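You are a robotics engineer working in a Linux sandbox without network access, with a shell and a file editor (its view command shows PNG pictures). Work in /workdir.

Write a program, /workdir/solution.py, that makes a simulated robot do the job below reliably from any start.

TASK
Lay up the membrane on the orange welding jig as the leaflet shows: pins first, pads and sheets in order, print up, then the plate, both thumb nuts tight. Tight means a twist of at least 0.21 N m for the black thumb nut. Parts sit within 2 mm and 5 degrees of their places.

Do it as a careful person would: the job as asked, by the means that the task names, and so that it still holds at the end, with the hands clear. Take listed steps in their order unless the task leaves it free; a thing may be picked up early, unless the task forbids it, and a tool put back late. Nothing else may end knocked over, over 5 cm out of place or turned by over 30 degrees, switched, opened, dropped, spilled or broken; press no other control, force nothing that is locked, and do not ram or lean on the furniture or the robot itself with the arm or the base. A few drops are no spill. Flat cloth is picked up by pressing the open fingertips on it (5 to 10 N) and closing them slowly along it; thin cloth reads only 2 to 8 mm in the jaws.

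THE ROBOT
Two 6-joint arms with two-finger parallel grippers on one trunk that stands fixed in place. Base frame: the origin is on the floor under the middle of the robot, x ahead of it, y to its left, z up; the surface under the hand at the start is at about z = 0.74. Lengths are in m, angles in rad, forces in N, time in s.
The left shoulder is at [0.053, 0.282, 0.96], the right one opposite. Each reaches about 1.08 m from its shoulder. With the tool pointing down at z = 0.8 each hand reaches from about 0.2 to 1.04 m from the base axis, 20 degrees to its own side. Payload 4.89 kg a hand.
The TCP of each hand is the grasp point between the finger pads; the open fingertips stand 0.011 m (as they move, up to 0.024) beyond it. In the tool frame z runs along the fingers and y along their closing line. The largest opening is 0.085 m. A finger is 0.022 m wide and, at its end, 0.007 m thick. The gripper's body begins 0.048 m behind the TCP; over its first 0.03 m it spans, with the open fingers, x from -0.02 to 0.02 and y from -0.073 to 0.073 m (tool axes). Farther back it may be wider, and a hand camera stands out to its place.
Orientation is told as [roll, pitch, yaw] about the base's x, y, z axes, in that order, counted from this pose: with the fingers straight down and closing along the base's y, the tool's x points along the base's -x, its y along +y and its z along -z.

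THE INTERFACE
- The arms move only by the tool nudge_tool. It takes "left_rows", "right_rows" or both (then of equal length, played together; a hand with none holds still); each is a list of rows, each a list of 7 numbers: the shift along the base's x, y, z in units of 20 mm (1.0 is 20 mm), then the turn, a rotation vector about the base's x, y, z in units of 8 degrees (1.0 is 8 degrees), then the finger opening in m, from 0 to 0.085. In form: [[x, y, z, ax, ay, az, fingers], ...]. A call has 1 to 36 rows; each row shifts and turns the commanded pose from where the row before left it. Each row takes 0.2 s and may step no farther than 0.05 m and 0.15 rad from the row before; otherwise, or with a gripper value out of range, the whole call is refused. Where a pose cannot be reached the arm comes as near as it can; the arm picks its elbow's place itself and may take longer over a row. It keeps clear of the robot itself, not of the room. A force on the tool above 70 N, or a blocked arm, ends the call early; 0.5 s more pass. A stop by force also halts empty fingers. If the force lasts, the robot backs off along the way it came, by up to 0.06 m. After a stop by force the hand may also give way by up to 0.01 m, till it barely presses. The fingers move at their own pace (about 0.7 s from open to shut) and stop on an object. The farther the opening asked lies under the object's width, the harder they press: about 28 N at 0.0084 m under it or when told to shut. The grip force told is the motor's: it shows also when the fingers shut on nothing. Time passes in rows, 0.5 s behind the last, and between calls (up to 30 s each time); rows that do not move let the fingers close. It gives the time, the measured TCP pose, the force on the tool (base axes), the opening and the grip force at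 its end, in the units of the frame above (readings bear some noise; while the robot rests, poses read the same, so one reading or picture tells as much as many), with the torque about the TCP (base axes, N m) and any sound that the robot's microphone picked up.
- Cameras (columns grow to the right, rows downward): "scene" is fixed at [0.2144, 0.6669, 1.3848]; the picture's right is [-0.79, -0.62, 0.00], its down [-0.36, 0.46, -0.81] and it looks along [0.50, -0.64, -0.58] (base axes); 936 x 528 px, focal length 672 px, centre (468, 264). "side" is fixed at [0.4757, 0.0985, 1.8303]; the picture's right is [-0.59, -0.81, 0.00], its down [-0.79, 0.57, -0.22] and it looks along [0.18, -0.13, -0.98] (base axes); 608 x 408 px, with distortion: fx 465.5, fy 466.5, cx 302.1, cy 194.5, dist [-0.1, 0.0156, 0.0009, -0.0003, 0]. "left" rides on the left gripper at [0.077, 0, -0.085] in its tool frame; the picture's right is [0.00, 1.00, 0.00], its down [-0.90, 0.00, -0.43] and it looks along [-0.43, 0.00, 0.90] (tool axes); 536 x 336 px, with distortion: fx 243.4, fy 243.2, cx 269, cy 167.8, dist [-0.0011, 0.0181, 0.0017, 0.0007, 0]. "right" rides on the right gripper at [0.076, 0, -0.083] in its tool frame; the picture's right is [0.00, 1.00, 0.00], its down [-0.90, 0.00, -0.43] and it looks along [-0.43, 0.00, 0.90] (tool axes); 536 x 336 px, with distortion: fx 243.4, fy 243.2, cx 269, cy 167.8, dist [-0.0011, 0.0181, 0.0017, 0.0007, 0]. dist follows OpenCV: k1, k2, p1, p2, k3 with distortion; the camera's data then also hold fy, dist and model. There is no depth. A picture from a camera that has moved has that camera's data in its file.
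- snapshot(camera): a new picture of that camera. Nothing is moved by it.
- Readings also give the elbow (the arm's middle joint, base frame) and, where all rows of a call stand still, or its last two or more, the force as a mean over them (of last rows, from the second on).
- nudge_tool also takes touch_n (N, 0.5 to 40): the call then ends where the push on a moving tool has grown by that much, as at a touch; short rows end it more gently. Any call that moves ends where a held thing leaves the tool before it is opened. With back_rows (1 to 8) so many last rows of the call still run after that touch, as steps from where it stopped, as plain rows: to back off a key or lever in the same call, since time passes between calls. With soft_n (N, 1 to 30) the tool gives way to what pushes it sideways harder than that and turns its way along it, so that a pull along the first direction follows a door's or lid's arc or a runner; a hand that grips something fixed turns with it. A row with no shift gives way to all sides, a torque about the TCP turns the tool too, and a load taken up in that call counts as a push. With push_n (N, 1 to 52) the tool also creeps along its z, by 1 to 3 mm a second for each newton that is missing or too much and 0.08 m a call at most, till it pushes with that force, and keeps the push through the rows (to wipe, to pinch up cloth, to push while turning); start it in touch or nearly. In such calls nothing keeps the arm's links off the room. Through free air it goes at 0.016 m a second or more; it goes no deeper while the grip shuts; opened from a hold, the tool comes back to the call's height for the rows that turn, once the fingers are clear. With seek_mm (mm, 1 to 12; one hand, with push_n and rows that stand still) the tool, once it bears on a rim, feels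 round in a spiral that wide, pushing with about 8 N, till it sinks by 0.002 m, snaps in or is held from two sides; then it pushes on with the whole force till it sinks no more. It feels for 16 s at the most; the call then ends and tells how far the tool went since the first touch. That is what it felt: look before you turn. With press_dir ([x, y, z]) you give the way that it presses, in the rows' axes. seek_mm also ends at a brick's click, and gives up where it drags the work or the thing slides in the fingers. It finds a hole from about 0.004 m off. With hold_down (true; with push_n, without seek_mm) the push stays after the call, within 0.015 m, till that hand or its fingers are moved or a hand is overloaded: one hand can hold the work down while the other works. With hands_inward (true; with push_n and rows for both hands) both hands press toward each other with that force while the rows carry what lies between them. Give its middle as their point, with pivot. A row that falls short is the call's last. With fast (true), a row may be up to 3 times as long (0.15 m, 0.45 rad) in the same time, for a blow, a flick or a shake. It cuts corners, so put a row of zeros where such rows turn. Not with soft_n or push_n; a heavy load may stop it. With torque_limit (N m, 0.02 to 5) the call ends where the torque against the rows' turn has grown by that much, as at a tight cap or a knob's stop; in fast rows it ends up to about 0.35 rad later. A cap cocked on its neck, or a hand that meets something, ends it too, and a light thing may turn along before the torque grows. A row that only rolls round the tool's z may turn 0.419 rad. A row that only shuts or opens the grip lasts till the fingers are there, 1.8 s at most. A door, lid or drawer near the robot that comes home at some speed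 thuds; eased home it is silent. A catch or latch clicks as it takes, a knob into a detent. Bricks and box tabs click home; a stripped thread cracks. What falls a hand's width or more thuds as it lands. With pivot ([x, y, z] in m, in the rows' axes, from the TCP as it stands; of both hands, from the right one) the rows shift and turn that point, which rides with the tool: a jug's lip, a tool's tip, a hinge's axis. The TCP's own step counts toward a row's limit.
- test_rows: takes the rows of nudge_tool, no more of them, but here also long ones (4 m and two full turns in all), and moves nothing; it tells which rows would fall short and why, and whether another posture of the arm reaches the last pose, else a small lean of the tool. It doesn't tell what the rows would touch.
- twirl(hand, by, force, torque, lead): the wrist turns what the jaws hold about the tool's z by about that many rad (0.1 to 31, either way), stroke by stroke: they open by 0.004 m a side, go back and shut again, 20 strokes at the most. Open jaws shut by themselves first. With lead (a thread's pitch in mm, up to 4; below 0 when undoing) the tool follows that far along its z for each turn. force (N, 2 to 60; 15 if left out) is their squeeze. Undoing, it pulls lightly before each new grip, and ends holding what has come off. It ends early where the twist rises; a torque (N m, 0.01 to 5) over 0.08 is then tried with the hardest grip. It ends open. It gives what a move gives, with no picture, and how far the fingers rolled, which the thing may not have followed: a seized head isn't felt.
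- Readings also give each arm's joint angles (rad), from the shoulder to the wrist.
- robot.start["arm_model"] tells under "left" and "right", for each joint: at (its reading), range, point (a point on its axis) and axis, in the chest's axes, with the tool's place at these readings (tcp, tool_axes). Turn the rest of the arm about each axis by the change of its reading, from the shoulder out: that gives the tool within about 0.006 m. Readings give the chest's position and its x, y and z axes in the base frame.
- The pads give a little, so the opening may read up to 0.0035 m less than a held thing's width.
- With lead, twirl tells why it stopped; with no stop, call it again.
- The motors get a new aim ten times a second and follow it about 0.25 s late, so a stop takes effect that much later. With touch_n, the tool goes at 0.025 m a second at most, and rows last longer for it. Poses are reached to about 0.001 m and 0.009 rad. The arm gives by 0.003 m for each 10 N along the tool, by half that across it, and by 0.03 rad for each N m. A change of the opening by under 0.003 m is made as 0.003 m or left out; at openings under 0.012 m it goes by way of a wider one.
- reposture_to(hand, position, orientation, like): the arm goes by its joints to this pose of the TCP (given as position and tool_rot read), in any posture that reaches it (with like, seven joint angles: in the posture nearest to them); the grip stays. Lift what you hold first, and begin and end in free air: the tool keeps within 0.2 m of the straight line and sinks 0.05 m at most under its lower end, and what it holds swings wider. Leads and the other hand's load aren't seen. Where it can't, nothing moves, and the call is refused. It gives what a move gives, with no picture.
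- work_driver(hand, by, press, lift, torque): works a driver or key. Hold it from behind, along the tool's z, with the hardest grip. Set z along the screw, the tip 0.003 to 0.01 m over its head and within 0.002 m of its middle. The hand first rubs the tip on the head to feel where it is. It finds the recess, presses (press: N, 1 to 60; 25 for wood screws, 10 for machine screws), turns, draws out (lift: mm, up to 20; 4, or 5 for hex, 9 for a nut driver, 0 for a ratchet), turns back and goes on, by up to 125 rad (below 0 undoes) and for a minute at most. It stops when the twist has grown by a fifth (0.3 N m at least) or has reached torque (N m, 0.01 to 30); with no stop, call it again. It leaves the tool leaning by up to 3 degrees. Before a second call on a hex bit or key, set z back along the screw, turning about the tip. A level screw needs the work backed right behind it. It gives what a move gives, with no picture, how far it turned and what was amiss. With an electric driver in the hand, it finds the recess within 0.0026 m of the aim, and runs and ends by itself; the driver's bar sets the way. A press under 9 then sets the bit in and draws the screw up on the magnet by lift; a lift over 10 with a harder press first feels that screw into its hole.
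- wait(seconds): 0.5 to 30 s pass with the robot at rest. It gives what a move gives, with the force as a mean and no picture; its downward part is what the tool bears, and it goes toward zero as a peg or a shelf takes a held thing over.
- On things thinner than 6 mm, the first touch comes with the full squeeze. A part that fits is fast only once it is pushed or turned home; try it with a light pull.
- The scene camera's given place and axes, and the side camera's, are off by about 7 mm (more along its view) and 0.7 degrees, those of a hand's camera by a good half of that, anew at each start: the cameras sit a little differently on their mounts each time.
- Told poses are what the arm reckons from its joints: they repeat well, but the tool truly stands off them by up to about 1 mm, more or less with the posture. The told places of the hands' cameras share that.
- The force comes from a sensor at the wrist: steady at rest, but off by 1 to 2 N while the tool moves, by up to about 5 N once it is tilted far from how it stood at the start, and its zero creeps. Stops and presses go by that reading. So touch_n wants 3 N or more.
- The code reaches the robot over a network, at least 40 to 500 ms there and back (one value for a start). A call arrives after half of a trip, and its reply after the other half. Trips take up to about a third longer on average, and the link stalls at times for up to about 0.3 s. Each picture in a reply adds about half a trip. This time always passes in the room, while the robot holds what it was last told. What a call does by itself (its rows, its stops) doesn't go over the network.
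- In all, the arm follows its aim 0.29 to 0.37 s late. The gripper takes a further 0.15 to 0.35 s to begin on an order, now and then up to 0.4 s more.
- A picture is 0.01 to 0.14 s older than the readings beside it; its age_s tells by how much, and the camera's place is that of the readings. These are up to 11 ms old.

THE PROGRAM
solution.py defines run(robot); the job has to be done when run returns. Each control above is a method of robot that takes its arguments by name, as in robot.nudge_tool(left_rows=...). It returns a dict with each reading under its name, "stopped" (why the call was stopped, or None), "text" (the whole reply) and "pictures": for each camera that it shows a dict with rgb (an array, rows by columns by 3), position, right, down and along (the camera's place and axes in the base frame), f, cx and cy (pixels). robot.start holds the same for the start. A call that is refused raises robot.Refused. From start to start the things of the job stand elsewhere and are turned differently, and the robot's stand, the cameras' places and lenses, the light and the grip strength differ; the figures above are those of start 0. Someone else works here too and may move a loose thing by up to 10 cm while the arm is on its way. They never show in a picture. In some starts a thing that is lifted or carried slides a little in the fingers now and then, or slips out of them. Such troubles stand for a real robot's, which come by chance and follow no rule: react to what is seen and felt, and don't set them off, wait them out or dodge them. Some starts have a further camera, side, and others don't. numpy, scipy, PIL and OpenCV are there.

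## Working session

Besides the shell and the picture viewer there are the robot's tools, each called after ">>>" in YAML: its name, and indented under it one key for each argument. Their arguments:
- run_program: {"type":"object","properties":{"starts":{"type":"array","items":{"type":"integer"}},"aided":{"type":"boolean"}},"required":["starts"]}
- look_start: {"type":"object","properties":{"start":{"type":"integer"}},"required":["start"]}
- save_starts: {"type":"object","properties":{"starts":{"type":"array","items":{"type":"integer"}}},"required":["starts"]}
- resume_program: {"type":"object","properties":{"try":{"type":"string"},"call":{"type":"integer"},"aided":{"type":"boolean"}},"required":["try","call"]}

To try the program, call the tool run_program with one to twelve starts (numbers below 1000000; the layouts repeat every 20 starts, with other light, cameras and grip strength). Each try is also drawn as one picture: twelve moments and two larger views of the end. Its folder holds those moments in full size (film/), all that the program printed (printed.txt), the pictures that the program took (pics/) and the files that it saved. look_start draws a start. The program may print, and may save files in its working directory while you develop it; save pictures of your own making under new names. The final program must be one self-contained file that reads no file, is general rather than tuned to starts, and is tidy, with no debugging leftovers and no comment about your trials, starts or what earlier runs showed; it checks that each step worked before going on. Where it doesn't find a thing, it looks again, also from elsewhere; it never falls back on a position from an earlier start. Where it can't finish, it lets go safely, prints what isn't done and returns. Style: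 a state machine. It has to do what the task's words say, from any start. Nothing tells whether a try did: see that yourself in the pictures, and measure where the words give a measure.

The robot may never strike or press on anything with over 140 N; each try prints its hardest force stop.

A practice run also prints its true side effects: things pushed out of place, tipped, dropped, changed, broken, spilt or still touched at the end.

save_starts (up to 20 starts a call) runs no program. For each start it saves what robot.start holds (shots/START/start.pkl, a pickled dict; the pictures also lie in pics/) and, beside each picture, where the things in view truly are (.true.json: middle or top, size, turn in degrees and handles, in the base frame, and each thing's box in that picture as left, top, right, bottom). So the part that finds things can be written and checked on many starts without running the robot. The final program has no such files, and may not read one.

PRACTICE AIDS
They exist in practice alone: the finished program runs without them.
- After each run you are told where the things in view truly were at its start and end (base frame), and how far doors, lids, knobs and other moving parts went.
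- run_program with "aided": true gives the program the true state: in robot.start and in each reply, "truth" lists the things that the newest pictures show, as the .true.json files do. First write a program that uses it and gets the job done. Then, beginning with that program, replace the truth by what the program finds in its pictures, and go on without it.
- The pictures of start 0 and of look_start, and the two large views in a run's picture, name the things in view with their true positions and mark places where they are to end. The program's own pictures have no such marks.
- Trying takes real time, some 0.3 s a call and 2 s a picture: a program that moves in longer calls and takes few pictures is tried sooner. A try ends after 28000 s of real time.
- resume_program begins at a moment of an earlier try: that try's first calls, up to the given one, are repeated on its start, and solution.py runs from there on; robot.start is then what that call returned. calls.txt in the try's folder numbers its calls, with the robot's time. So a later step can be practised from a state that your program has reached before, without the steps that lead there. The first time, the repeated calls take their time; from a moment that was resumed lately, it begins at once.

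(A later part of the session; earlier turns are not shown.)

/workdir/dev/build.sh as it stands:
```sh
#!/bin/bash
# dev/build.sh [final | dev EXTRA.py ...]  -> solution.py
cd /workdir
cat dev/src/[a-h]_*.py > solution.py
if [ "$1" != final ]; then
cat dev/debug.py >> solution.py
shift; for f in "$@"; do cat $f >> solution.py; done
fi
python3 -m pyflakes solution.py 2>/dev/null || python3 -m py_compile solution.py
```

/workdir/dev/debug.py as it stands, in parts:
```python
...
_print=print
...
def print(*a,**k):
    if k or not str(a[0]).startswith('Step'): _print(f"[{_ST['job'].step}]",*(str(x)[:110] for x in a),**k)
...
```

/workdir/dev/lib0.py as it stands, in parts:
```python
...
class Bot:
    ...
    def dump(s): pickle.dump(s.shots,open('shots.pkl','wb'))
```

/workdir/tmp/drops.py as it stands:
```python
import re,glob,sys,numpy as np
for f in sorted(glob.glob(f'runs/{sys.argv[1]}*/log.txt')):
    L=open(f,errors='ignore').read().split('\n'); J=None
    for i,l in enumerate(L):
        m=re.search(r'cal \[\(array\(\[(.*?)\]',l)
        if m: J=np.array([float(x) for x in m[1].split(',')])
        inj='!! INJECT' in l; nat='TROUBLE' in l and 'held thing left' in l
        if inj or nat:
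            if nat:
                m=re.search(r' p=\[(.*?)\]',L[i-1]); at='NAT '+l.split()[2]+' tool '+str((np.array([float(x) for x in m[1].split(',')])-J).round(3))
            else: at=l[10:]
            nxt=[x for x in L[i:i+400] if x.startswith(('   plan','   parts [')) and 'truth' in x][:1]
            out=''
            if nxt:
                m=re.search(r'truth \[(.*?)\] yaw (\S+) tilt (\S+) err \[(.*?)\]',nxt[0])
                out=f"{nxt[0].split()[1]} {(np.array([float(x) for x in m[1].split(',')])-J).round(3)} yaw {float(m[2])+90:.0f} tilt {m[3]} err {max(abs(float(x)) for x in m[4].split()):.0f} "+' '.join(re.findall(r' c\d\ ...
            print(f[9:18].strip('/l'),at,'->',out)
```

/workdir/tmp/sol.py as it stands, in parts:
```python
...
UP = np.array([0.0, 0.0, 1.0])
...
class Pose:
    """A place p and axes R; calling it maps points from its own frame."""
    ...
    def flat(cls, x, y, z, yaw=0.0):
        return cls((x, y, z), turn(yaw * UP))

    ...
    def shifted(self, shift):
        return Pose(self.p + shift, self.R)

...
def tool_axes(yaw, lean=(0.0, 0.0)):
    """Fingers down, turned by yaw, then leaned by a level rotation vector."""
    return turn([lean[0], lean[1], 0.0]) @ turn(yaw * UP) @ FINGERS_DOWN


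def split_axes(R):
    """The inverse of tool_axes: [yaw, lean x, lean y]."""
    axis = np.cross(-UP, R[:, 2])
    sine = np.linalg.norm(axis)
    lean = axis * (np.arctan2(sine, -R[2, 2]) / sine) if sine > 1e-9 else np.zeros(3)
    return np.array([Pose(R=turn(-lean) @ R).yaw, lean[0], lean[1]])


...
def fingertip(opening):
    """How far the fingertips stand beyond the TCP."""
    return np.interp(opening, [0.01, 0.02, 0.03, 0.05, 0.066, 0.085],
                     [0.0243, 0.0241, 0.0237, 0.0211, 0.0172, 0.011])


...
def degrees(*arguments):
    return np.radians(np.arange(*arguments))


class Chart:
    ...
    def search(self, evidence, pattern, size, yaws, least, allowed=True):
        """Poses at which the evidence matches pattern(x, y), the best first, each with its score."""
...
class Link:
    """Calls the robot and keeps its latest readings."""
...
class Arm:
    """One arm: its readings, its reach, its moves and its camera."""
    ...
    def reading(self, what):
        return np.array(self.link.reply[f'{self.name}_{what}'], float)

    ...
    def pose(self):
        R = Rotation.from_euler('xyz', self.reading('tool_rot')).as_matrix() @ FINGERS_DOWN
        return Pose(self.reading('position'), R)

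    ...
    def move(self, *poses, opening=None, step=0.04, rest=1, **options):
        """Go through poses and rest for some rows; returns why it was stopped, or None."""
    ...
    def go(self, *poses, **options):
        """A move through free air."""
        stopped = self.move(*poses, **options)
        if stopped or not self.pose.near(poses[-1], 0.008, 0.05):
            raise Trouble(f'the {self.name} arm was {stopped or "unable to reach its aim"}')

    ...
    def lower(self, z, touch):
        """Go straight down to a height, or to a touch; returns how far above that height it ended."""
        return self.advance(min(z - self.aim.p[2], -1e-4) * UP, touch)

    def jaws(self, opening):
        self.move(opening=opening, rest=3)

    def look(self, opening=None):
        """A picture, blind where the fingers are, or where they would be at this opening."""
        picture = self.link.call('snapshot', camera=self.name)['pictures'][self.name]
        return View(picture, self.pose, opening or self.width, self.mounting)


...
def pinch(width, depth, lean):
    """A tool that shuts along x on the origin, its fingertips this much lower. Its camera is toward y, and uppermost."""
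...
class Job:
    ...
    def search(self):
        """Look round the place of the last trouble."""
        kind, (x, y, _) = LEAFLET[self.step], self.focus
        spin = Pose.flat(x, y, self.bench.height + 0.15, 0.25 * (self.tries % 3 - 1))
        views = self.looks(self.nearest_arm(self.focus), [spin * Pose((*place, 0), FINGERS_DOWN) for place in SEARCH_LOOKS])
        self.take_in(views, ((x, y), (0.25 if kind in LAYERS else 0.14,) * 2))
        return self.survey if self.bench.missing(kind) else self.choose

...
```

```bash
cd /workdir && grep -n "INJECT\|TROUBLE\|NO GRIP" runs/019_start139/log.txt | cut -c1-260 | head -20; head -5 runs/019_start139/calls.txt | cut -c1-200; grep -n "cal \[" runs/019_start139/log.txt | cut -c1-300;  grep -n "INJECT\|TROUBLE\|NO GRIP" runs/019_start125/log.txt | cut -c1-260 | head -20; grep -n "cal \[" runs/019_start125/log.txt | cut -c1-300; wc -l runs/019_start1{39,25}/calls.txt
```

```text
311:!! INJECT white at [ 0.    -0.1    0.086]
313:!! TROUBLE carry_layer the left arm was INJECTED DROP
333:!! TROUBLE choose no white can be gripped
351:!! TROUBLE choose no white can be gripped
369:!! TROUBLE choose no white can be gripped
387:!! TROUBLE choose no white can be gripped
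405:!! TROUBLE choose no white can be gripped
423:!! TROUBLE choose no white can be gripped
441:!! TROUBLE choose no white can be gripped
459:!! TROUBLE choose no white can be gripped
1 1.8 s nudge_tool
2 2.0 s snapshot
3 3.8 s nudge_tool
4 4.0 s snapshot
5 6.6 s nudge_tool
37:   cal [(array([0.7183, 0.1184, 0.7392]), np.float64(-0.12), array([-2.3,  1.4, -2.4, -0.1,  2. , -3.5])), (array([0.7189, 0.1173, 0.7396]), np.float64(0.15), array([ 0.2,  0.1,  2.7, -6.6, -1.9, -9.3]))]
89:!! INJECT pin at [0.087 0.114 0.048]
91:!! TROUBLE insert_pin the left arm was INJECTED DROP
157:!! TROUBLE set_down the left arm was stopped in row 8 (left hand): the held thing left the tool; the commanded pose is now the measured one
193:!! TROUBLE pick the pin is not in the jaws
423:!! INJECT yellow at [-0.     0.     0.085]
425:!! TROUBLE carry_layer the left arm was INJECTED DROP
445:   plan yellow [0.7195 0.0685 0.7723] tilt 0 yaw 0 NO GRIP truth [0.72, 0.068, 0.772] yaw -90.0 tilt 0 err [-0.5  0.5  0.3] cpu 0.0
476:!! INJECT white at [ 0.    -0.025  0.085]
478:!! TROUBLE carry_layer the right arm was INJECTED DROP
605:!! INJECT pad at [-0.    -0.     0.058]
607:!! TROUBLE lay_layer the pad is not in the jaws
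627:   plan pad [0.7197 0.0684 0.7767] tilt 0 yaw 0 NO GRIP truth [0.72, 0.067, 0.776] yaw -90.0 tilt 0 err [-0.3  1.4  0.7] cpu 0.0
652:!! INJECT plate at [ 0.048 -0.004  0.091]
654:!! TROUBLE carry_layer the left arm was INJECTED DROP
674:!! TROUBLE choose no plate can be gripped
692:!! TROUBLE choose no plate can be gripped
710:!! TROUBLE choose no plate can be gripped
728:!! TROUBLE choose no plate can be gripped
746:!! TROUBLE choose no plate can be gripped
764:!! TROUBLE choose no plate can be gripped
37:   cal [(array([0.7196, 0.0682, 0.7394]), np.float64(0.09), array([-1.3,  0.4, -1.5,  4.6,  5.4, -0.5])), (array([0.7192, 0.066 , 0.7395]), np.float64(0.17), array([ -4. ,   0.6, -12.7,  -5.6,   5.6,   1.4]))]
  322 runs/019_start139/calls.txt
  559 runs/019_start125/calls.txt
  881 total
```

View /workdir/runs/019_start139/film.png

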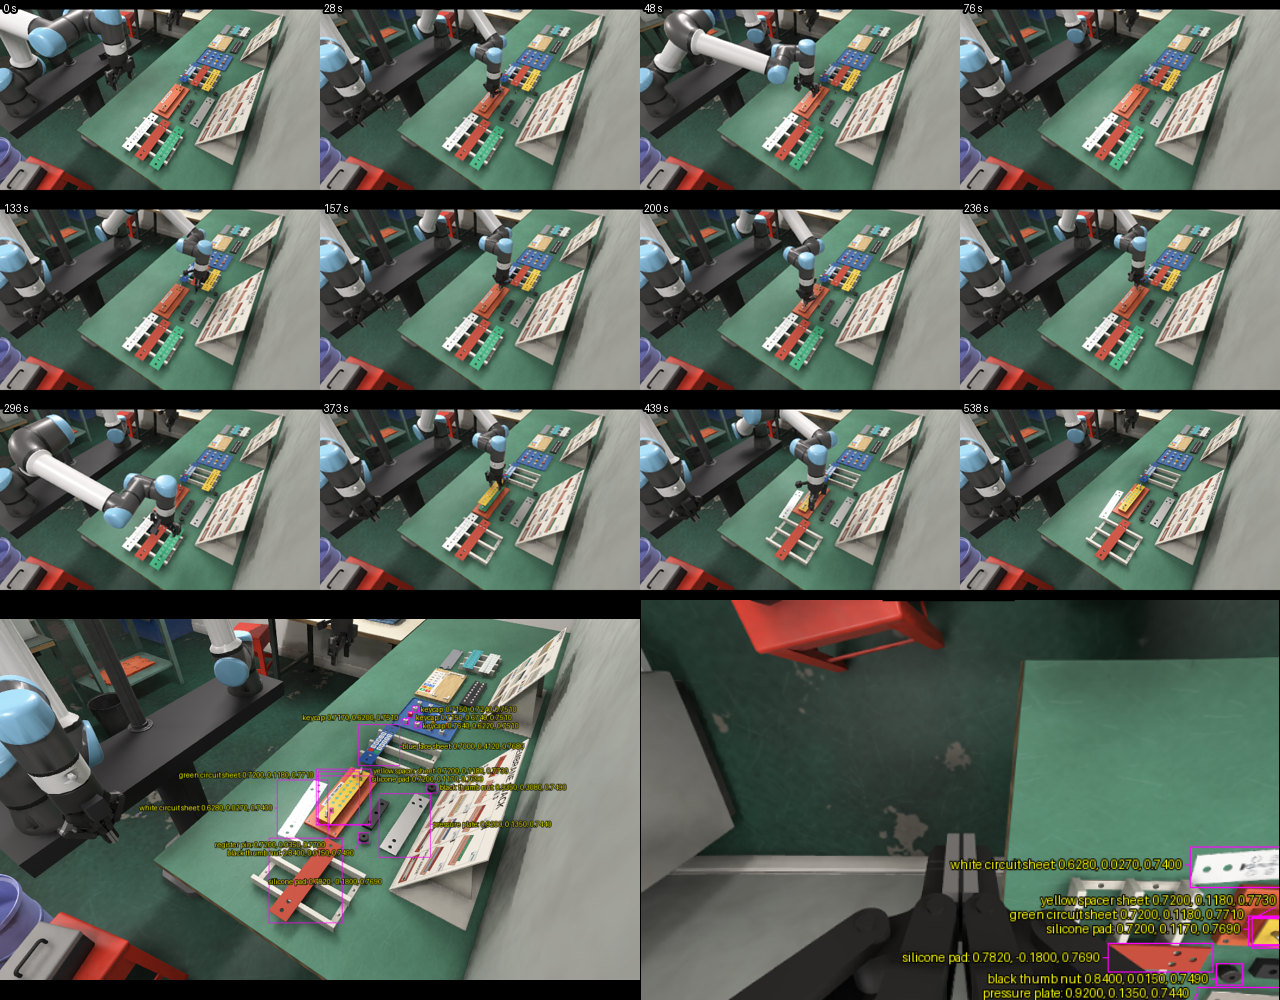

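```bash
cd /workdir && sed -n 305,335p runs/019_start139/log.txt | cut -c1-200; awk '$2>425 && $2<450' runs/019_start139/calls.txt | tr '\n' ';'; sed -n 652,676p runs/019_start125/log.txt | cut -c1-260; cat tmp/o1.txt
```

```text
   407 l nudge_tool n=6 {'touch_n': 5.0} p=[0.6995, -0.143, 0.7805] rot=[0.002, 0.002, -1.59] F=[0.1, -0.2, 0.1] T=[0.05, 0.03, 0.03] w=0.0643 0.0 
   410 l nudge_tool n=3 {} p=[0.6995, -0.1429, 0.7806] rot=[0.0, 0.002, -1.59] F=[1.0, -0.8, 0.0] T=[0.15, 0.15, 0.03] w=0.0499 17.0 
== 410 step 6 carry_layer
   412 l nudge_tool n=7 {} p=[0.7178, -0.0998, 0.8106] rot=[0.0, 0.0, -1.569] F=[0.1, -0.6, -0.5] T=[0.09, 0.02, 0.01] w=0.0499 17.2 
   look #62
   inhand share 0.90 n 110 d [-0.1  0.1 -0. ] rot [ 0.14 -0.05  0.22] truth [0.719, -0.133, 0.798] yaw -90.0 tilt 0 err [-1.3  1.3 -0. ]
!! INJECT white at [ 0.    -0.1    0.086]
   420 l nudge_tool n=13 {} p=[0.7187, 0.0504, 0.8378] rot=[-0.003, -0.007, -1.578] F=[0.3, -0.8, -0.6] T=[0.15, 0.05, 0.02] w=0.0461 0.1 
!! TROUBLE carry_layer the left arm was INJECTED DROP
== 420 step 6 recover
   421 l nudge_tool n=3 {} p=[0.7187, 0.0504, 0.8378] rot=[-0.003, -0.007, -1.578] F=[0.5, -0.6, -0.3] T=[0.11, 0.07, 0.01] w=0.0461 0.0 
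   423 l nudge_tool n=3 {} p=[0.7187, 0.0504, 0.8378] rot=[-0.003, -0.007, -1.578] F=[0.4, -0.5, -0.8] T=[0.1, 0.06, 0.01] w=0.0581 0.1 
   424 l nudge_tool n=1 {} p=[0.7187, 0.0504, 0.8378] rot=[-0.003, -0.007, -1.578] F=[0.6, -0.9, -0.4] T=[0.16, 0.08, 0.01] w=0.0581 0.0 
== 424 step 6 search
   428 l nudge_tool n=14 {} p=[0.7727, 0.0841, 0.8894] rot=[-0.003, 0.003, 0.253] F=[0.1, -0.8, -0.6] T=[0.13, 0.02, 0.01] w=0.0847 0.1 
   look #63
   429 l nudge_tool n=3 {} p=[0.6863, 0.0616, 0.8899] rot=[-0.003, 0.002, 0.252] F=[0.6, -0.1, -0.3] T=[0.05, 0.1, 0.0] w=0.0847 0.1 
   look #64
   431 l nudge_tool n=3 {} p=[0.5997, 0.0396, 0.889] rot=[0.002, 0.004, 0.251] F=[0.4, -0.2, -0.7] T=[0.07, 0.06, 0.02] w=0.0847 0.0 
   look #65
   434 l nudge_tool n=4 {} p=[0.6241, -0.056, 0.889] rot=[0.0, 0.004, 0.251] F=[0.4, -0.6, -0.2] T=[0.1, 0.06, 0.02] w=0.0847 0.1 
   look #66
   437 l nudge_tool n=3 {} p=[0.7103, -0.0355, 0.8892] rot=[0.0, 0.004, 0.251] F=[0.1, -0.1, -0.3] T=[0.05, 0.02, 0.01] w=0.0847 0.0 
   look #67
   439 l nudge_tool n=4 {} p=[0.798, -0.0123, 0.8895] rot=[0.003, -0.002, 0.251] F=[-0.1, -0.3, -0.1] T=[0.06, -0.02, 0.02] w=0.0847 0.0 
   look #68
   parts ['white [0.6262 0.0286 0.7404] tilt 0 yaw 7'] missing [] cpu 2.5
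== 439 step 6 choose
!! TROUBLE choose no white can be gripped
   parts ['white [0.6262 0.0286 0.7404] tilt 0 yaw 7 truth [0.628, 0.027, 0.74] yaw -83.0 tilt 0 err [-1.8  1.6  0.4]']
== 439 step 6 recover
226 427.6 s nudge_tool;227 427.8 s snapshot;228 429.4 s nudge_tool;229 429.6 s snapshot;230 431.2 s nudge_tool;231 431.4 s snapshot;232 434.1 s nudge_tool;233 434.4 s snapshot;234 436.9 s nudge_tool;235 437.1 s snapshot;236 438.9 s nudge_tool;237 439.1 s snapshot;238 444.2 s nudge_tool;239 444.4 s snapshot;240 446.0 s nudge_tool;241 446.2 s snapshot;242 447.8 s nudge_tool;243 448.0 s snapshot;244 449.8 s nudge_tool;!! INJECT plate at [ 0.048 -0.004  0.091]
   804 l nudge_tool n=9 {} p=[0.7674, 0.0678, 0.8547] rot=[0.011, 0.203, 1.602] F=[0.8, -0.1, 0.1] T=[-0.01, 0.14, -0.04] w=0.0403 0.1 
!! TROUBLE carry_layer the left arm was INJECTED DROP
== 804 step 9 recover
   805 l nudge_tool n=3 {} p=[0.7674, 0.0678, 0.8546] rot=[0.011, 0.203, 1.602] F=[0.8, 0.0, -0.1] T=[-0.02, 0.14, -0.04] w=0.0403 0.0 
   807 l nudge_tool n=3 {} p=[0.7674, 0.0678, 0.8546] rot=[0.011, 0.203, 1.602] F=[0.9, -0.1, 0.0] T=[0.0, 0.15, -0.04] w=0.0583 0.0 
   808 l nudge_tool n=1 {} p=[0.7674, 0.0678, 0.8546] rot=[0.011, 0.203, 1.602] F=[0.9, -0.1, 0.4] T=[0.0, 0.15, -0.03] w=0.0583 0.1 
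== 808 step 9 search
   811 l nudge_tool n=12 {} p=[0.8222, 0.1291, 0.8894] rot=[0.003, 0.004, 0.253] F=[-0.5, -0.8, 1.3] T=[0.09, -0.08, 0.0] w=0.0853 0.0 
   look #134
   813 l nudge_tool n=3 {} p=[0.7355, 0.1075, 0.8898] rot=[0.002, -0.002, 0.253] F=[0.7, -0.2, 0.5] T=[0.03, 0.09, 0.0] w=0.0853 0.2 
   look #135
   814 l nudge_tool n=3 {} p=[0.6484, 0.0851, 0.8893] rot=[0.002, -0.002, 0.253] F=[1.2, -0.3, 0.7] T=[0.05, 0.15, 0.0] w=0.0853 0.2 
   look #136
   816 l nudge_tool n=4 {} p=[0.6729, -0.0124, 0.89] rot=[0.002, 0.0, 0.253] F=[0.3, -0.3, 1.1] T=[0.03, 0.03, 0.0] w=0.0853 0.1 
   look #137
   818 l nudge_tool n=4 {} p=[0.7605, 0.0107, 0.8895] rot=[0.002, 0.0, 0.253] F=[0.2, -0.2, 0.6] T=[0.0, 0.02, 0.0] w=0.0853 0.0 
   look #138
   820 l nudge_tool n=3 {} p=[0.8473, 0.033, 0.8894] rot=[-0.005, 0.0, 0.244] F=[0.3, 0.0, 1.2] T=[-0.01, 0.03, 0.0] w=0.0853 0.1 
   look #139
   parts ['plate [0.7863 0.0642 0.7515] tilt 20 yaw 0'] missing ['nut'] cpu 3.3
== 820 step 9 choose
!! TROUBLE choose no plate can be gripped
   parts ['plate [0.7863 0.0642 0.7515] tilt 20 yaw 0 truth [0.787, 0.063, 0.752] yaw -90.0 tilt 20 err [-0.7  1.2 -0.5]']
== 820 step 9 recover
20 32s 18 missing [] pa:1.76/1.3 pa:1.70/0.8 gr:1.64/1.0 ye:1.71/1.0 bl:1.57/1.2 wh:1.55/1.5 pl:1.83/2.0 nu:1.73/1.3 nu:1.66/0.8 pi:1.69/2.1 pi:1.67/2.1 pi:1.61/1.6 | rej [('pin', 0.9, 220.2)]
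```

```bash
cd /workdir && cat > dev/t_drag.py <<'EOF'

def run(robot):
    link=Link(robot); arm=Arm(link,'left'); _ST['job']=type('J',(),dict(holding=False,step=0,bench=None,plan=None))()
    def truth():
        arm.look()
        t=[t for t in link.reply['truth'] if 'white' in t['name']]
        _print([(x['centre'],x['yaw'],x['tilt']) for x in t],arm.pose.p.round(4),np.degrees(split_axes(arm.pose.R)).round(1),arm.reading('wrist_force'),arm.reading('wrist_torque'))
    o=0.06; z=0.7405+fingertip(o)
    at=Pose((0.628,0.027,z),tool_axes(np.radians(7)))
    arm.go(at.shifted(0.1*UP),opening=o); truth()
    arm.go(at.shifted(0.02*UP)); _print(arm.lower(z-0.004,4.0)); truth()
    z=arm.pose.p[2]
    def P(x,y,yaw): return Pose((x,y,arm.aim.p[2]),tool_axes(np.radians(yaw)))
    _print(arm.move(rest=5,push_n=8)); truth()
    _print(arm.move(P(0.52,0.04,7),step=0.01,push_n=8)); truth()
    _print(arm.move(P(0.52,0.1,90),step=0.01,push_n=8)); truth()
    _print(arm.move(P(0.415,0.1,90),step=0.01,push_n=8)); truth()
    arm.go(arm.aim.shifted(0.1*UP)); truth()
    for x in (0.40,0.385,0.375,0.365):
        t=Pose((x,0.2,0.76+fingertip(0)),tool_axes(np.pi/2)); arm.go(t,opening=0); _print(x,arm.lower(t.p[2]-0.028,4.0)); arm.go(t)
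    arm.go(Pose((0.33,0.1,0.9),tool_axes(0)),opening=0.085); truth()
    t=Pose.flat(0.415,0.1,0.74,np.pi/2)*Pose((0,0.066,0))*pinch(0.05,0.008,0)
    arm.go(t.shifted(0.04*UP),opening=0.066); _print(arm.lower(t.p[2],5.0)); arm.jaws(0.046); _print(arm.width); truth()
    arm.go(arm.aim.shifted(0.06*UP),step=0.012); _print(arm.width); truth()
    pickle.dump(dict(shots=_SH,jigs={}),open('data.pkl','wb'))
EOF
dev/build.sh dev dev/t_drag.py
```

```text
(no output)
```

>>> resume_program:
  try: "019_start139"
  call: 237
  aided: true

```text
start 139: the program ran to its end; ended at 500 s after 35 calls; force stops 0; side effects: none; picture: runs/020_start139/film.png
truly, at the start (base frame, m): silicone pad middle [0.782, 0.414, 0.769], turned -89.0 degrees; green circuit sheet middle [0.864, -0.178, 0.768], turned -91.0 degrees; yellow spacer sheet middle [0.864, 0.41, 0.768], turned -89.0 degrees; white circuit sheet middle [0.7, -0.176, 0.768], turned -91.0 degrees; blue face sheet middle [0.7, 0.412, 0.768], turned -89.0 degrees; silicone pad middle [0.782, -0.18, 0.769], turned -91.0 degrees; pressure plate middle [0.92, 0.135, 0.744], turned -92.0 degrees; register pin middle [0.82, 0.252, 0.754], turned 161.0 degrees; register pin middle [0.83, 0.117, 0.758], turned -90.0 degrees; register pin middle [0.785, 0.092, 0.754], turned 122.0 degrees; black thumb nut middle [0.935, 0.308, 0.749], turned 92.0 degrees; black thumb nut middle [0.84, 0.015, 0.749], turned -103.0 degrees
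truly, at the end (base frame, m): silicone pad middle [0.72, 0.117, 0.769], turned -90.0 degrees; green circuit sheet middle [0.72, 0.118, 0.771], turned -90.0 degrees; yellow spacer sheet middle [0.72, 0.118, 0.773], turned -90.0 degrees; white circuit sheet middle [0.205, 0.103, 0.046], turned 87.0 degrees; blue face sheet middle [0.7, 0.412, 0.768], turned -89.0 degrees; silicone pad middle [0.782, -0.18, 0.769], turned -91.0 degrees; pressure plate middle [0.92, 0.135, 0.744], turned -92.0 degrees; register pin middle [0.72, 0.035, 0.77], turned -148.0 degrees; black thumb nut middle [0.935, 0.308, 0.749], turned 92.0 degrees; black thumb nut middle [0.84, 0.015, 0.749], turned -103.0 degrees
[([0.628, 0.027, 0.74], -83.0, 0)] [0.6281 0.0267 0.8591] [ 7.1 -0.2 -0. ] [ 0.6 -0.4 -0.5] [0.1  0.08 0.01]
0.004337499999999883
[([0.628, 0.027, 0.74], -83.0, 0)] [0.6279 0.0269 0.7595] [ 7.1 -0.1  0.1] [ 0.  -0.5  1.1] [0.11 0.   0.01]
None
[([0.628, 0.027, 0.74], -83.0, 0)] [0.6279 0.0267 0.7591] [7.1 0.  0. ] [-1.6 -0.1  7.9] [0.19 0.11 0.04]
None
[([0.524, 0.037, 0.74], -83.0, 0)] [0.5216 0.0398 0.7589] [ 7.1 -0.4 -0.3] [ 2.6 -0.7  7.6] [0.05 0.16 0.04]
None
[([0.536, 0.082, 0.74], -73.0, 0)] [0.5216 0.0995 0.7587] [89.7 -0.2 -0.1] [ 1.1 -3.1  7.8] [ 0.07 -0.06 -0.06]
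None
[([0.444, 0.082, 0.74], -71.0, 0)] [0.4161 0.1005 0.7588] [89.8 -0.  -0.5] [ 0.7 -0.7  6.3] [ 0.11 -0.23  0.  ]
[([0.444, 0.082, 0.74], -71.0, 0)] [0.4145 0.1007 0.8553] [89.8  0.1  0.2] [ 0.5 -0.7 -0.4] [0.13 0.08 0.01]
0.4 0.008199999999999985
0.385 0.008099999999999996
0.375 0.0041999999999999815
0.365 -0.00019999999999997797
[([0.205, 0.103, 0.046], 87.0, 0)] [0.3299 0.1002 0.9002] [-0.  -0.2 -0. ] [ 0.2 -0.3 -0.8] [0.07 0.04 0.  ]
-0.0008000000000000229
0.0463
[([0.205, 0.103, 0.046], 87.0, 0)] [0.3493 0.1    0.7523] [ 0.  -0.3  0.1] [ 0.3 -0.4  0.1] [0.08 0.04 0.03]
0.0463
[([0.205, 0.103, 0.046], 87.0, 0)] [0.3488 0.0997 0.8131] [-0.  -0.3 -0. ] [ 0.4 -0.5 -0.2] [ 0.1   0.06 -0.01]
```

```bash
cd /workdir; python3 tmp/drops.py 01[89] | cut -c1-170; grep -h -A6 "step 9 carry_layer" runs/019_start1{08,16,26}/log.txt | cut -c1-170; cat tmp/o1.txt
```

```text
start105 NAT insert_pin tool [-0.001 -0.082  0.071] -> pin [ 0.008 -0.076  0.033] yaw 222 tilt 89 err 1  c20.7 g[-0. 20. 19.] g[42.  0.  0.] rest1.6 g[90.  0.  0.]
start104 NAT carry_layer tool [ 0.031 -0.282  0.072] -> pad [0.062 0.297 0.029] yaw 1 tilt 0 err 1  c1.9 g[-0. 32. 13.] g[-89.  -0.   0.] seat g[-90.   0.   0.]
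start104 white at [-0.    -0.     0.064] -> white [0.001 0.001 0.033] yaw 0 tilt 0 err 1 
start104 plate at [0.182 0.02  0.046] -> plate [0.181 0.02  0.004] yaw -3 tilt 0 err 1  c3.2 g[ 0.  7. 24.] g[ 87. -46.   2.] seat g[ 90. -46.   0.]
start104 nut at [-0.169  0.232  0.032] -> nut [-0.169  0.232  0.009] yaw 254 tilt 0 err 1  c1.2 g[-0.  0. 29.] g[10.  0.  0.] seat g[-90.   0.   0.]
start104 NAT start_nut tool [-0.08   0.168  0.102] -> nut [-0.128  0.149  0.009] yaw 243 tilt 180 err 1  c22.5 g[-0. 11. -6.] g[-80.  54.   9.] rest1.6 g[90. 36. -0.]
start104 NAT set_down tool [-0.127  0.104  0.098] -> nut [-0.008  0.16   0.011] yaw 24 tilt 16 err 1  c12.0 g[ 0.  7. 27.] g[-87.   0.   0.] rest0.0 g[-0.  0. 23.]
start104 NAT set_down tool [ 0.043 -0.129  0.105] -> nut [ 0.102 -0.194  0.009] yaw 208 tilt 180 err 1  c24.0 g[-0. 11. -6.] g[ 90. -54.   0.] rest1.6 g[-90. -36.  -0.]
start108 white at [ 0.001 -0.     0.064] -> white [-0.     0.001  0.034] yaw 0 tilt 0 err 1 
start108 blue at [-0.     0.2    0.085] -> blue [-0.001  0.2    0.046] yaw 0 tilt 9 err 0  c1.2 g[ -0. -21.  13.] g[90. -9.  1.] seat g[90.  0.  0.]
start108 pad at [-0.     0.     0.046] -> pad [-0.     0.001  0.037] yaw 0 tilt 0 err 1 
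start110 pin at [ 0.067 -0.063  0.072] -> pin [0.061 0.053 0.014] yaw 86 tilt 0 err 1  c1.8 g[-0.  0. 39.] g[-0.  0.  0.] seat g[-40.   0.   0.]
start116 white at [-0.021 -0.25   0.059] -> white [-0.021 -0.25   0.031] yaw 0 tilt 1 err 1  c1.6 g[  0. -10.  13.] g[90.  1. -0.] seat g[90.  0.  0.]
start116 blue at [0.001 0.15  0.085] -> blue [-0.004  0.167  0.044] yaw 0 tilt 15 err 1  c1.7 g[-0. 21. 13.] g[-90. -15.  -0.] seat g[-90.   0.   0.]
start116 pad at [ 0.062 -0.266  0.059] -> pad [ 0.06  -0.268  0.029] yaw -1 tilt 0 err 1  c1.6 g[-0. 21. 13.] g[-91.   0.   0.] seat g[-90.   0.   0.]
start116 NAT carry_layer tool [ 0.19  -0.011  0.095] -> plate [ 0.19  -0.011  0.004] yaw 5 tilt 0 err 1  c1.4 g[ 0. -0. 23.] g[95.  0.  0.] seat g[90.  0.  0.]
start116 nut at [0.046 0.278 0.073] -> nut [0.046 0.25  0.009] yaw 128 tilt 0 err 1  c1.1 g[-0.  0. 29.] g[90.  0.  0.] seat g[-90.   0.   0.]
start116 nut at [ 0.001 -0.108  0.065] -> nut [ 0.005 -0.094  0.061] yaw 247 tilt 90 err 3  c13.3 g[-0. 13. 21.] g[ 65. -49.  23.] rest0.0 g[-30. -19. -33.]
start121 blue at [-0.001  0.224  0.085] -> blue [-0.001  0.225  0.041] yaw 1 tilt 9 err 0  c1.9 g[ -0. -65.  13.] g[91. -9.  1.] seat g[90.  0.  0.]
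start121 plate at [ 0.19  -0.002  0.08 ] -> plate [0.193 0.052 0.004] yaw -3 tilt 0 err 0  c1.1 g[-0.  0. 23.] g[-93.   0.   0.] seat g[-90.   0.   0.]
start121 nut at [-0.114 -0.26   0.076] -> nut [-0.114 -0.258  0.009] yaw -3 tilt 0 err 1  c1.1 g[-0.  0. 29.] g[10.  0.  0.] seat g[80.  0.  0.]
start125 pin at [0.087 0.114 0.048] -> pin [0.082 0.074 0.006] yaw 263 tilt 90 err 1  c18.9 g[-0. 21. 29.] g[-79.  45.   9.] rest0.0 g[ 30.  22. -38.]
start125 NAT set_down tool [-0.136  0.011  0.098] -> pin [-0.135 -0.004  0.006] yaw 93 tilt 90 err 1  c12.6 g[-0. 21. 29.] g[-90.  46.  -0.] rest0.0 g[ 30.  22. -38.]
start125 yellow at [-0.     0.     0.085] -> yellow [ 0.    -0.     0.033] yaw 0 tilt 0 err 0 
start125 white at [ 0.    -0.025  0.085] -> white [-0.001 -0.028  0.055] yaw -3 tilt 4 err 2  c0.7 g[-0. 21. 13.] g[-93.  -4.   0.] seat g[-90.   0.   0.]
start125 pad at [-0.    -0.     0.058] -> pad [ 0.    -0.001  0.037] yaw 0 tilt 0 err 1 
start125 plate at [ 0.048 -0.004  0.091] -> ['plate [ 0.067 -0.005  0.013] yaw 0 tilt 20 err 1 
start126 pin at [-0.13   0.001  0.024] -> pin [-0.109  0.004  0.006] yaw 189 tilt 90 err 1  c12.7 g[-0. 21. 29.] g[-170.    8.  -45.] rest0.0 g[-30. -22. -38.]
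start126 pad at [ 0.062 -0.266  0.059] -> pad [0.062 0.296 0.03 ] yaw 1 tilt 0 err 1  c1.9 g[-0. 32. 13.] g[-89.  -0.   0.] seat g[-90.   0.   0.]
start126 yellow at [-0.001  0.     0.085] -> yellow [-0.    -0.001  0.033] yaw 0 tilt 0 err 1 
start126 pad at [-0.    -0.25   0.071] -> pad [-0.    -0.251  0.033] yaw 0 tilt 1 err 1  c2.0 g[  0. -10.  13.] g[90.  1.  1.] seat g[90.  0.  0.]
start126 nut at [-0.086  0.09   0.078] -> nut [-0.086  0.091  0.01 ] yaw 239 tilt 0 err 3  c10.2 g[ 0.  7. 27.] g[6. 0. 0.] rest0.0 g[-0.  0. 26.]
start129 green at [ 0.144 -0.28   0.059] -> green [ 0.144 -0.281  0.028] yaw 0 tilt 0 err 1  c2.4 g[-0. 21. 13.] g[-90.   0.   1.] seat g[-90.   0.   0.]
start129 plate at [0.155 0.015 0.091] -> plate [0.158 0.015 0.004] yaw -1 tilt 0 err 1  c4.1 g[ 0. 64. 24.] g[ 89. -11.   1.] seat g[ 90. -11.  -0.]
start129 nut at [-0.134  0.209  0.022] -> nut [-0.135  0.208  0.009] yaw 21 tilt 0 err 1  c1.1 g[-0.  0. 29.] g[-10.   0.   0.] seat g[-90.   0.   0.]
start132 pin at [ 0.224 -0.172  0.048] -> pin [ 0.216 -0.187  0.005] yaw 239 tilt 90 err 1  c21.5 g[ 0. 20. 19.] g[58.  0.  0.] rest1.6 g[90.  0.  0.]
start132 white at [ 0.    -0.     0.085] -> white [ 0.    -0.001  0.033] yaw 0 tilt 0 err 1 
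start132 blue at [-0.     0.075  0.085] -> blue [-0.001  0.072  0.054] yaw 0 tilt 9 err 1  c0.9 g[ -0. -21.  13.] g[90.  9.  0.] seat g[90.  0.  0.]
start139 white at [ 0.    -0.1    0.086] -> ['white [-0.09  -0.091  0.001] yaw 7 tilt 0 err 2 
== 681 step 9 carry_layer
   684 r nudge_tool n=9 {} p=[0.8014, 0.0449, 0.8542] rot=[-0.019, 0.007, 1.628] F=[0.0, -0.8, -2.7] T=[0.12, 0.0, 0.0] w=0.0502 18.6 
   686 r nudge_tool n=10 {} p=[0.6189, -0.0314, 0.8532] rot=[-0.002, 0.004, 1.583] F=[-0.1, -0.8, -2.9] T=[0.12, -0.03, 0.01] w=0.0502 19.3 
== 686 step 9 lay_layer
   look #116
   inhand share 0.92 n 92 d [-0.4  1.2 -1.3] rot [0.53 0.22 0.12] truth [0.619, -0.032, 0.833] yaw -90.0 tilt 1 err [-0.4  1.6 -0.2]
   689 r nudge_tool n=2 {} p=[0.6192, -0.0326, 0.8275] rot=[-0.005, 0.011, 1.576] F=[-0.6, -0.8, -2.8] T=[0.1, -0.09, 0.01] w=0.0502 19.1 
--
== 866 step 9 carry_layer
   868 l nudge_tool n=9 {} p=[0.8608, 0.1077, 0.8348] rot=[-0.002, 0.0, -1.499] F=[-0.2, 0.1, -0.6] T=[-0.03, 0.0, -0.01] w=0.04 0.1 stopped in row 7 (left hand): the hel
!! TROUBLE carry_layer the left arm was stopped in row 7 (left hand): the held thing left the tool; the commanded pose is now the measured one
== 868 step 9 recover
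   870 l nudge_tool n=3 {} p=[0.8606, 0.1078, 0.8347] rot=[-0.003, 0.0, -1.499] F=[-0.1, 0.3, -0.9] T=[-0.07, 0.01, -0.01] w=0.04 0.1 
   872 l nudge_tool n=3 {} p=[0.8607, 0.1078, 0.8348] rot=[-0.003, 0.0, -1.499] F=[-0.4, 0.3, -0.7] T=[-0.05, -0.03, -0.01] w=0.0581 0.0 
   873 l nudge_tool n=2 {} p=[0.8606, 0.1078, 0.8348] rot=[-0.003, 0.0, -1.499] F=[-0.1, 0.3, -0.8] T=[-0.06, 0.01, -0.01] w=0.0581 0.0 
--
== 913 step 9 carry_layer
   916 l nudge_tool n=9 {} p=[0.8619, 0.1078, 0.8541] rot=[-0.005, -0.005, 1.654] F=[0.2, 0.2, -2.9] T=[-0.04, 0.04, 0.0] w=0.05 28.7 
   919 l nudge_tool n=10 {} p=[0.6704, 0.1194, 0.854] rot=[0.002, 0.003, 1.574] F=[-0.1, 0.1, -3.2] T=[-0.01, 0.01, -0.01] w=0.05 29.0 
== 919 step 9 lay_layer
   look #139
   inhand share 0.94 n 85 d [ 0.6 -0.2  0.2] rot [-0.05 -0.1   0.18] truth [0.67, 0.118, 0.835] yaw -90.0 tilt 1 err [0.9 1.1 0.1]
   922 l nudge_tool n=2 {} p=[0.67, 0.1185, 0.8271] rot=[0.002, 0.003, 1.574] F=[0.0, 0.0, -2.5] T=[-0.01, 0.02, 0.0] w=0.05 28.8 
--
== 887 step 9 carry_layer
   889 r nudge_tool n=9 {} p=[0.9424, -0.0796, 0.8561] rot=[0.005, 0.504, -1.661] F=[0.5, 0.1, -0.7] T=[-0.13, 0.06, 0.04] w=0.0499 21.2 
   892 r nudge_tool n=10 {} p=[0.7695, -0.0352, 0.8564] rot=[0.006, 0.499, -1.569] F=[0.8, -0.9, -1.3] T=[0.05, 0.09, 0.06] w=0.0499 21.0 
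== 892 step 9 lay_layer
   look #128
   inhand share 0.87 n 93 d [-0.9  0.2  0.4] rot [-0.25 -0.07 -0.16] truth [0.77, -0.032, 0.835] yaw -90.0 tilt 0 err [-1.3  0.3  0.5]
   895 r nudge_tool n=2 {} p=[0.7704, -0.0358, 0.8292] rot=[-0.002, 0.506, -1.572] F=[0.5, -0.2, 0.3] T=[-0.18, 0.07, 0.05] w=0.0499 21.8 
20 32s 18 missing [] pa:1.76/1.3 pa:1.70/0.8 gr:1.64/1.0 ye:1.71/1.0 bl:1.57/1.2 wh:1.55/1.5 pl:1.83/2.0 nu:1.73/1.3 nu:1.66/0.8 pi:1.69/2.1 pi:1.67/2.1 pi:1.61/1.6 | rej [('pin', 0.9, 220.2)]
21 31s 18 missing [] pa:1.72/1.0 pa:1.69/1.5 gr:1.57/1.5 ye:1.67/1.4 bl:1.60/1.1 wh:1.54/1.5 pl:1.68/1.5 nu:1.94/1.2 nu:1.74/0.8 pi:1.74/2.1 pi:1.63/2.2 pi:1.50/1.7 | rej [('pin', 0.96, 317.2)]
22 26s 18 missing [] pa:1.73/1.0 pa:1.73/1.6 gr:1.66/1.5 ye:1.69/0.9 bl:1.60/1.4 wh:1.48/1.8 pl:1.64/1.3 nu:1.99/1.5 nu:1.54/0.7 pi:1.65/1.6 pi:1.40/2.8 pi:1.36/2.1 | rej [('pin', 0.96, 212.2), ('pin', 0.93, 292.9)]
23 29s 18 missing [] pa:1.75/1.8 pa:1.73/1.3 gr:1.61/2.3 ye:1.70/1.3 bl:1.66/1.3 wh:1.47/2.0 pl:1.84/1.8 nu:1.84/1.2 nu:1.82/1.4 pi:1.75/1.0 pi:1.70/1.2 pi:1.65/1.9 | rej [('pin', 0.95, 263.9), ('pin', 0.82, 249.4)]
24 41s 18 missing [] pa:1.62/1.0 pa:1.60/1.8 gr:1.61/1.0 ye:1.50/2.0 bl:1.54/1.9 wh:1.37/1.1 pl:1.39/1.0 nu:1.86/1.0 nu:1.48/1.1 pi:1.74/2.0 pi:1.55/1.6 pi:1.36/1.5 | rej [('pin', 0.89, 201.1), ('pin', 0.88, 145.2), ('pin', 0.86, 158.9)]
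25 30s 18 missing [] pa:1.64/1.2 pa:1.57/1.9 gr:1.45/1.4 ye:1.60/1.8 bl:1.44/1.9 wh:1.30/1.3 pl:1.46/0.7 nu:1.76/1.6 nu:1.41/1.3 pi:1.58/0.7 pi:1.54/0.6 pi:1.48/1.0 | rej [('pin', 0.88, 114.7)]
26 29s 18 missing [] pa:1.73/1.0 pa:1.72/0.9 gr:1.62/0.7 ye:1.70/1.4 bl:1.68/1.2 wh:1.49/0.9 pl:1.79/0.5 nu:1.91/0.4 nu:1.34/0.8 pi:1.72/0.9 pi:1.67/0.4 pi:1.64/1.0 | rej [('pin', 0.84, 274.5), ('pin', 0.82, 127.2)]
27 29s 18 missing [] pa:1.64/1.3 pa:1.63/1.5 gr:1.61/0.9 ye:1.63/1.4 bl:1.61/1.4 wh:1.35/1.3 pl:1.71/1.5 nu:1.80/1.4 nu:1.74/0.7 pi:1.69/1.2 pi:1.50/1.3 pi:1.36/1.0 | rej [('pin', 0.94, 152.5), ('pin', 0.92, 165.1)]
28 30s 18 missing [] pa:1.68/1.7 pa:1.68/1.2 gr:1.58/0.8 ye:1.67/1.3 bl:1.60/1.6 wh:1.45/1.2 pl:1.77/1.3 nu:1.78/1.2 nu:1.54/2.8 pi:1.68/1.7 piL:1.41/0.8 pi:1.29/4.0 | rej [('pin', 0.82, 266.6)]
29 29s 18 missing [] pa:1.70/1.6 pa:1.66/1.3 gr:1.65/1.6 ye:1.65/1.3 bl:1.61/1.1 wh:1.52/1.7 pl:1.75/1.8 nu:1.84/0.4 nu:1.54/0.9 pi:1.67/2.2 pi:1.55/2.2 pi:1.34/2.8 | rej [('pin', 0.84, 270.5)]
30 30s 18 missing [] pa:1.68/1.5 pa:1.65/1.3 gr:1.62/1.3 ye:1.71/1.2 bl:1.59/1.3 wh:1.51/1.5 pl:1.71/1.2 nu:1.70/0.7 nu:1.63/0.7 pi:1.68/1.5 pi:1.44/1.5 piL:1.37/0.7 | rej [('pin', 0.85, 263.4)]
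31 29s 18 missing [] pa:1.74/2.2 pa:1.71/1.4 gr:1.63/1.7 ye:1.72/2.3 bl:1.70/2.0 wh:1.47/1.8 pl:1.83/0.9 nu:1.98/1.3 nu:1.80/1.5 pi:1.65/1.4 pi:1.54/1.0 pi:1.54/0.8 | rej [('pin', 0.91, 188.7)]
32 29s 18 missing [] pa:1.74/1.2 pa:1.69/1.5 gr:1.67/1.1 ye:1.69/1.3 bl:1.60/1.5 wh:1.48/1.5 pl:1.81/0.5 nu:1.91/0.3 nu:1.76/0.8 pi:1.82/1.2 pi:1.76/0.5 pi:1.43/0.9 | rej []
34 36s 18 missing [] pa:1.72/1.4 pa:1.69/1.2 gr:1.63/1.1 ye:1.67/1.2 bl:1.62/1.2 wh:1.50/1.6 pl:1.70/2.3 nu:1.89/2.1 nu:1.79/1.6 pi:1.70/1.3 pi:1.68/1.3 pi:1.67/1.6 | rej []
36 33s 18 missing ['nut'] pa:1.77/1.4 pa:1.70/1.8 gr:1.56/1.7 ye:1.70/1.7 bl:1.63/1.8 wh:1.53/1.6 pl:1.83/1.6 nu:1.81/1.5 pi:1.61/1.6 pi:1.53/2.1 pi:1.31/2.3 | rej [('pin', 0.98, 299.4), ('pin', 0.86, 217.1)]
50 30s 18 missing [] pa:1.70/2.1 pa:1.68/1.9 gr:1.53/1.8 ye:1.63/1.8 bl:1.62/2.2 wh:1.38/1.9 pl:1.59/1.6 nu:1.58/2.2 nu:1.51/2.5 pi:1.72/1.1 piL:1.42/1.8 pi:1.32/0.6 | rej [('pin', 0.81, 290.3), ('pin', 0.82, 269.8)]
```

```bash
cd /workdir && for f in runs/01[3-9]*/log.txt; do grep -n -A28 "not where it seemed" $f | grep -E "TROUBLE inspect|  plan|  parts" | cut -c1-250 | sed "s|^|$(basename $(dirname $f)) |" | head -4; done; python3 - <<'EOF'
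import pickle,glob
import re
for f in sorted(glob.glob('/workdir/runs/01[89]*/log.txt')):
    m=re.search(r'cal \[\(array\(\[(.*?)\]',open(f,errors='ignore').read())
    print(f.split('/')[3],m and m[1])
EOF
cat tmp/layouts.py | head -30; grep -c . truth_all.txt
```

```text
018_start103 329:!! TROUBLE inspect the white is not where it seemed to be
018_start103 344-   parts [] missing [] cpu 2.5
018_start103 346-   plan white [ 0.763  -0.3283  0.7688] tilt 1 yaw 12 right c2.0 o0.064 g[-0. 43. 13.] ang[-78.   0.   1.] -> seat [ 0.77  -0.033  0.773] ang[-90.   0.   0.] truth [0.763, -0.328, 0.768] yaw -77.0 tilt 0 err [-0.  -0.3  0.8] cpu 0.6
018_start103 355-   plan white [ 0.763  -0.3285  0.769 ] tilt 1 yaw 12 right c1.9 o0.064 g[-0. 43. 13.] ang[-78.   0.   1.] -> seat [ 0.77  -0.033  0.773] ang[-90.   0.   0.] truth [0.763, -0.328, 0.768] yaw -77.0 tilt 0 err [-0.  -0.5  1. ] cpu 0.6
019_start110 224:!! TROUBLE inspect the pin is not where it seemed to be
019_start110 233-   parts ['pin [ 0.8791 -0.2679  0.747 ] tilt 90 yaw -86', 'pin [0.7724 0.1951 0.7844] tilt 0 yaw 180'] missing [] cpu 1.3
019_start110 235-   plan pin [0.7724 0.1951 0.7844] tilt 0 yaw 180 left c2.1 o0.024 g[-0.  0. 40.] ang[-60.   0.   0.] -> seat [0.77  0.034 0.756] ang[-70.   0.   0.] truth [0.782, 0.2, 0.77] yaw -46.0 tilt 0 err [-9.6 -4.9 14.4] cpu 1.2
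019_start110 245:!! TROUBLE inspect the pin is not where it seemed to be
019_start116 833:!! TROUBLE inspect the nut is not where it seemed to be
019_start116 848-   parts ['nut [0.5475 0.0357 0.7491] tilt 0 yaw 180'] missing [] cpu 2.5
019_start116 850-   plan nut [0.5475 0.0357 0.7491] tilt 0 yaw 180 right c0.9 o0.044 g[-0.  0. 29.] ang[30.  0.  0.] -> seat [0.67  0.01  0.786] ang[70.  0.  0.] truth [0.548, 0.036, 0.749] yaw 135.0 tilt 0 err [-0.5 -0.3  0.1] cpu 0.3
019_start116 859-   plan nut [0.5481 0.0366 0.749 ] tilt 0 yaw 180 right c0.9 o0.044 g[-0.  0. 29.] ang[30.  0.  0.] -> seat [0.67  0.01  0.786] ang[70.  0.  0.] truth [0.548, 0.036, 0.749] yaw 135.0 tilt 0 err [0.1 0.6 0. ] cpu 0.3
019_start121 377:!! TROUBLE inspect the blue is not where it seemed to be
019_start121 392-   parts [] missing [] cpu 1.4
019_start121 394-   plan blue [0.569  0.2416 0.7807] tilt 9 yaw 1 left c1.9 o0.064 g[-0. 32. 13.] ang[-89.  -9.   1.] -> seat [0.57  0.017 0.774] ang[-90.   0.   0.] truth [0.569, 0.242, 0.781] yaw -89.0 tilt 9 err [ 0.  -0.4 -0.3] cpu 0.8
019_start121 403-   plan blue [0.5691 0.2414 0.7807] tilt 9 yaw 1 left c1.9 o0.064 g[-0. 32. 13.] ang[-89.  -9.  -1.] -> seat [0.57  0.017 0.774] ang[-90.   0.   0.] truth [0.569, 0.242, 0.781] yaw -89.0 tilt 9 err [ 0.1 -0.6 -0.3] cpu 1.5
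018_start103  0.7694, -0.0325,  0.7394
018_start105 0.7188, 0.0679, 0.7395
018_start106  0.77  , -0.0315,  0.7395
018_start108  0.6203, -0.0327,  0.7392
018_start116 0.6709, 0.1183, 0.7399
018_start53 0.6704, 0.1172, 0.7394
019_start104 0.7696, 0.0668, 0.7396
019_start108  0.6204, -0.0328,  0.7393
019_start110 0.7701, 0.1164, 0.7398
019_start116 0.6708, 0.1183, 0.7399
019_start121 0.5697, 0.0174, 0.7395
019_start125 0.7196, 0.0682, 0.7394
019_start126  0.7703, -0.0321,  0.7394
019_start129 0.7696, 0.0677, 0.7399
019_start132 0.6197, 0.0178, 0.74  
019_start139 0.7183, 0.1184, 0.7392
import json,glob,numpy as np
def things(s):
    T={}
    for f in glob.glob(f'/workdir/shots/{s}/pics/*.true.json'):
        for t in json.load(open(f))['things']:
            c=t.get('centre') or t.get('middle'); T[(t['name'],*np.round(c,3))]=t
    return list(T.values())
if __name__=='__main__':
  for s in range(20):
    T=things(s)
    b=[t for t in T if 'blue' in t['name']]
    J=(round(b[0]['centre'][0]+.02,3),round(b[0]['centre'][1]-.295,3)) if b else None
    f=lambda n:[(round(t['centre'][0],2),round(t['centre'][1],2))+((('L',t['yaw']),) if t['tilt']>10 else ())+(('h',) if t['centre'][2]>.756 else ()) for t in T if n in t['name']]
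    pl=[(t['centre'][0],t['centre'][1],t['yaw']) for t in T if 'plate' in t['name']]
    print(s,'J',J,'plate',pl,'pins',f('register'),'nuts',f('nut'))
268
```

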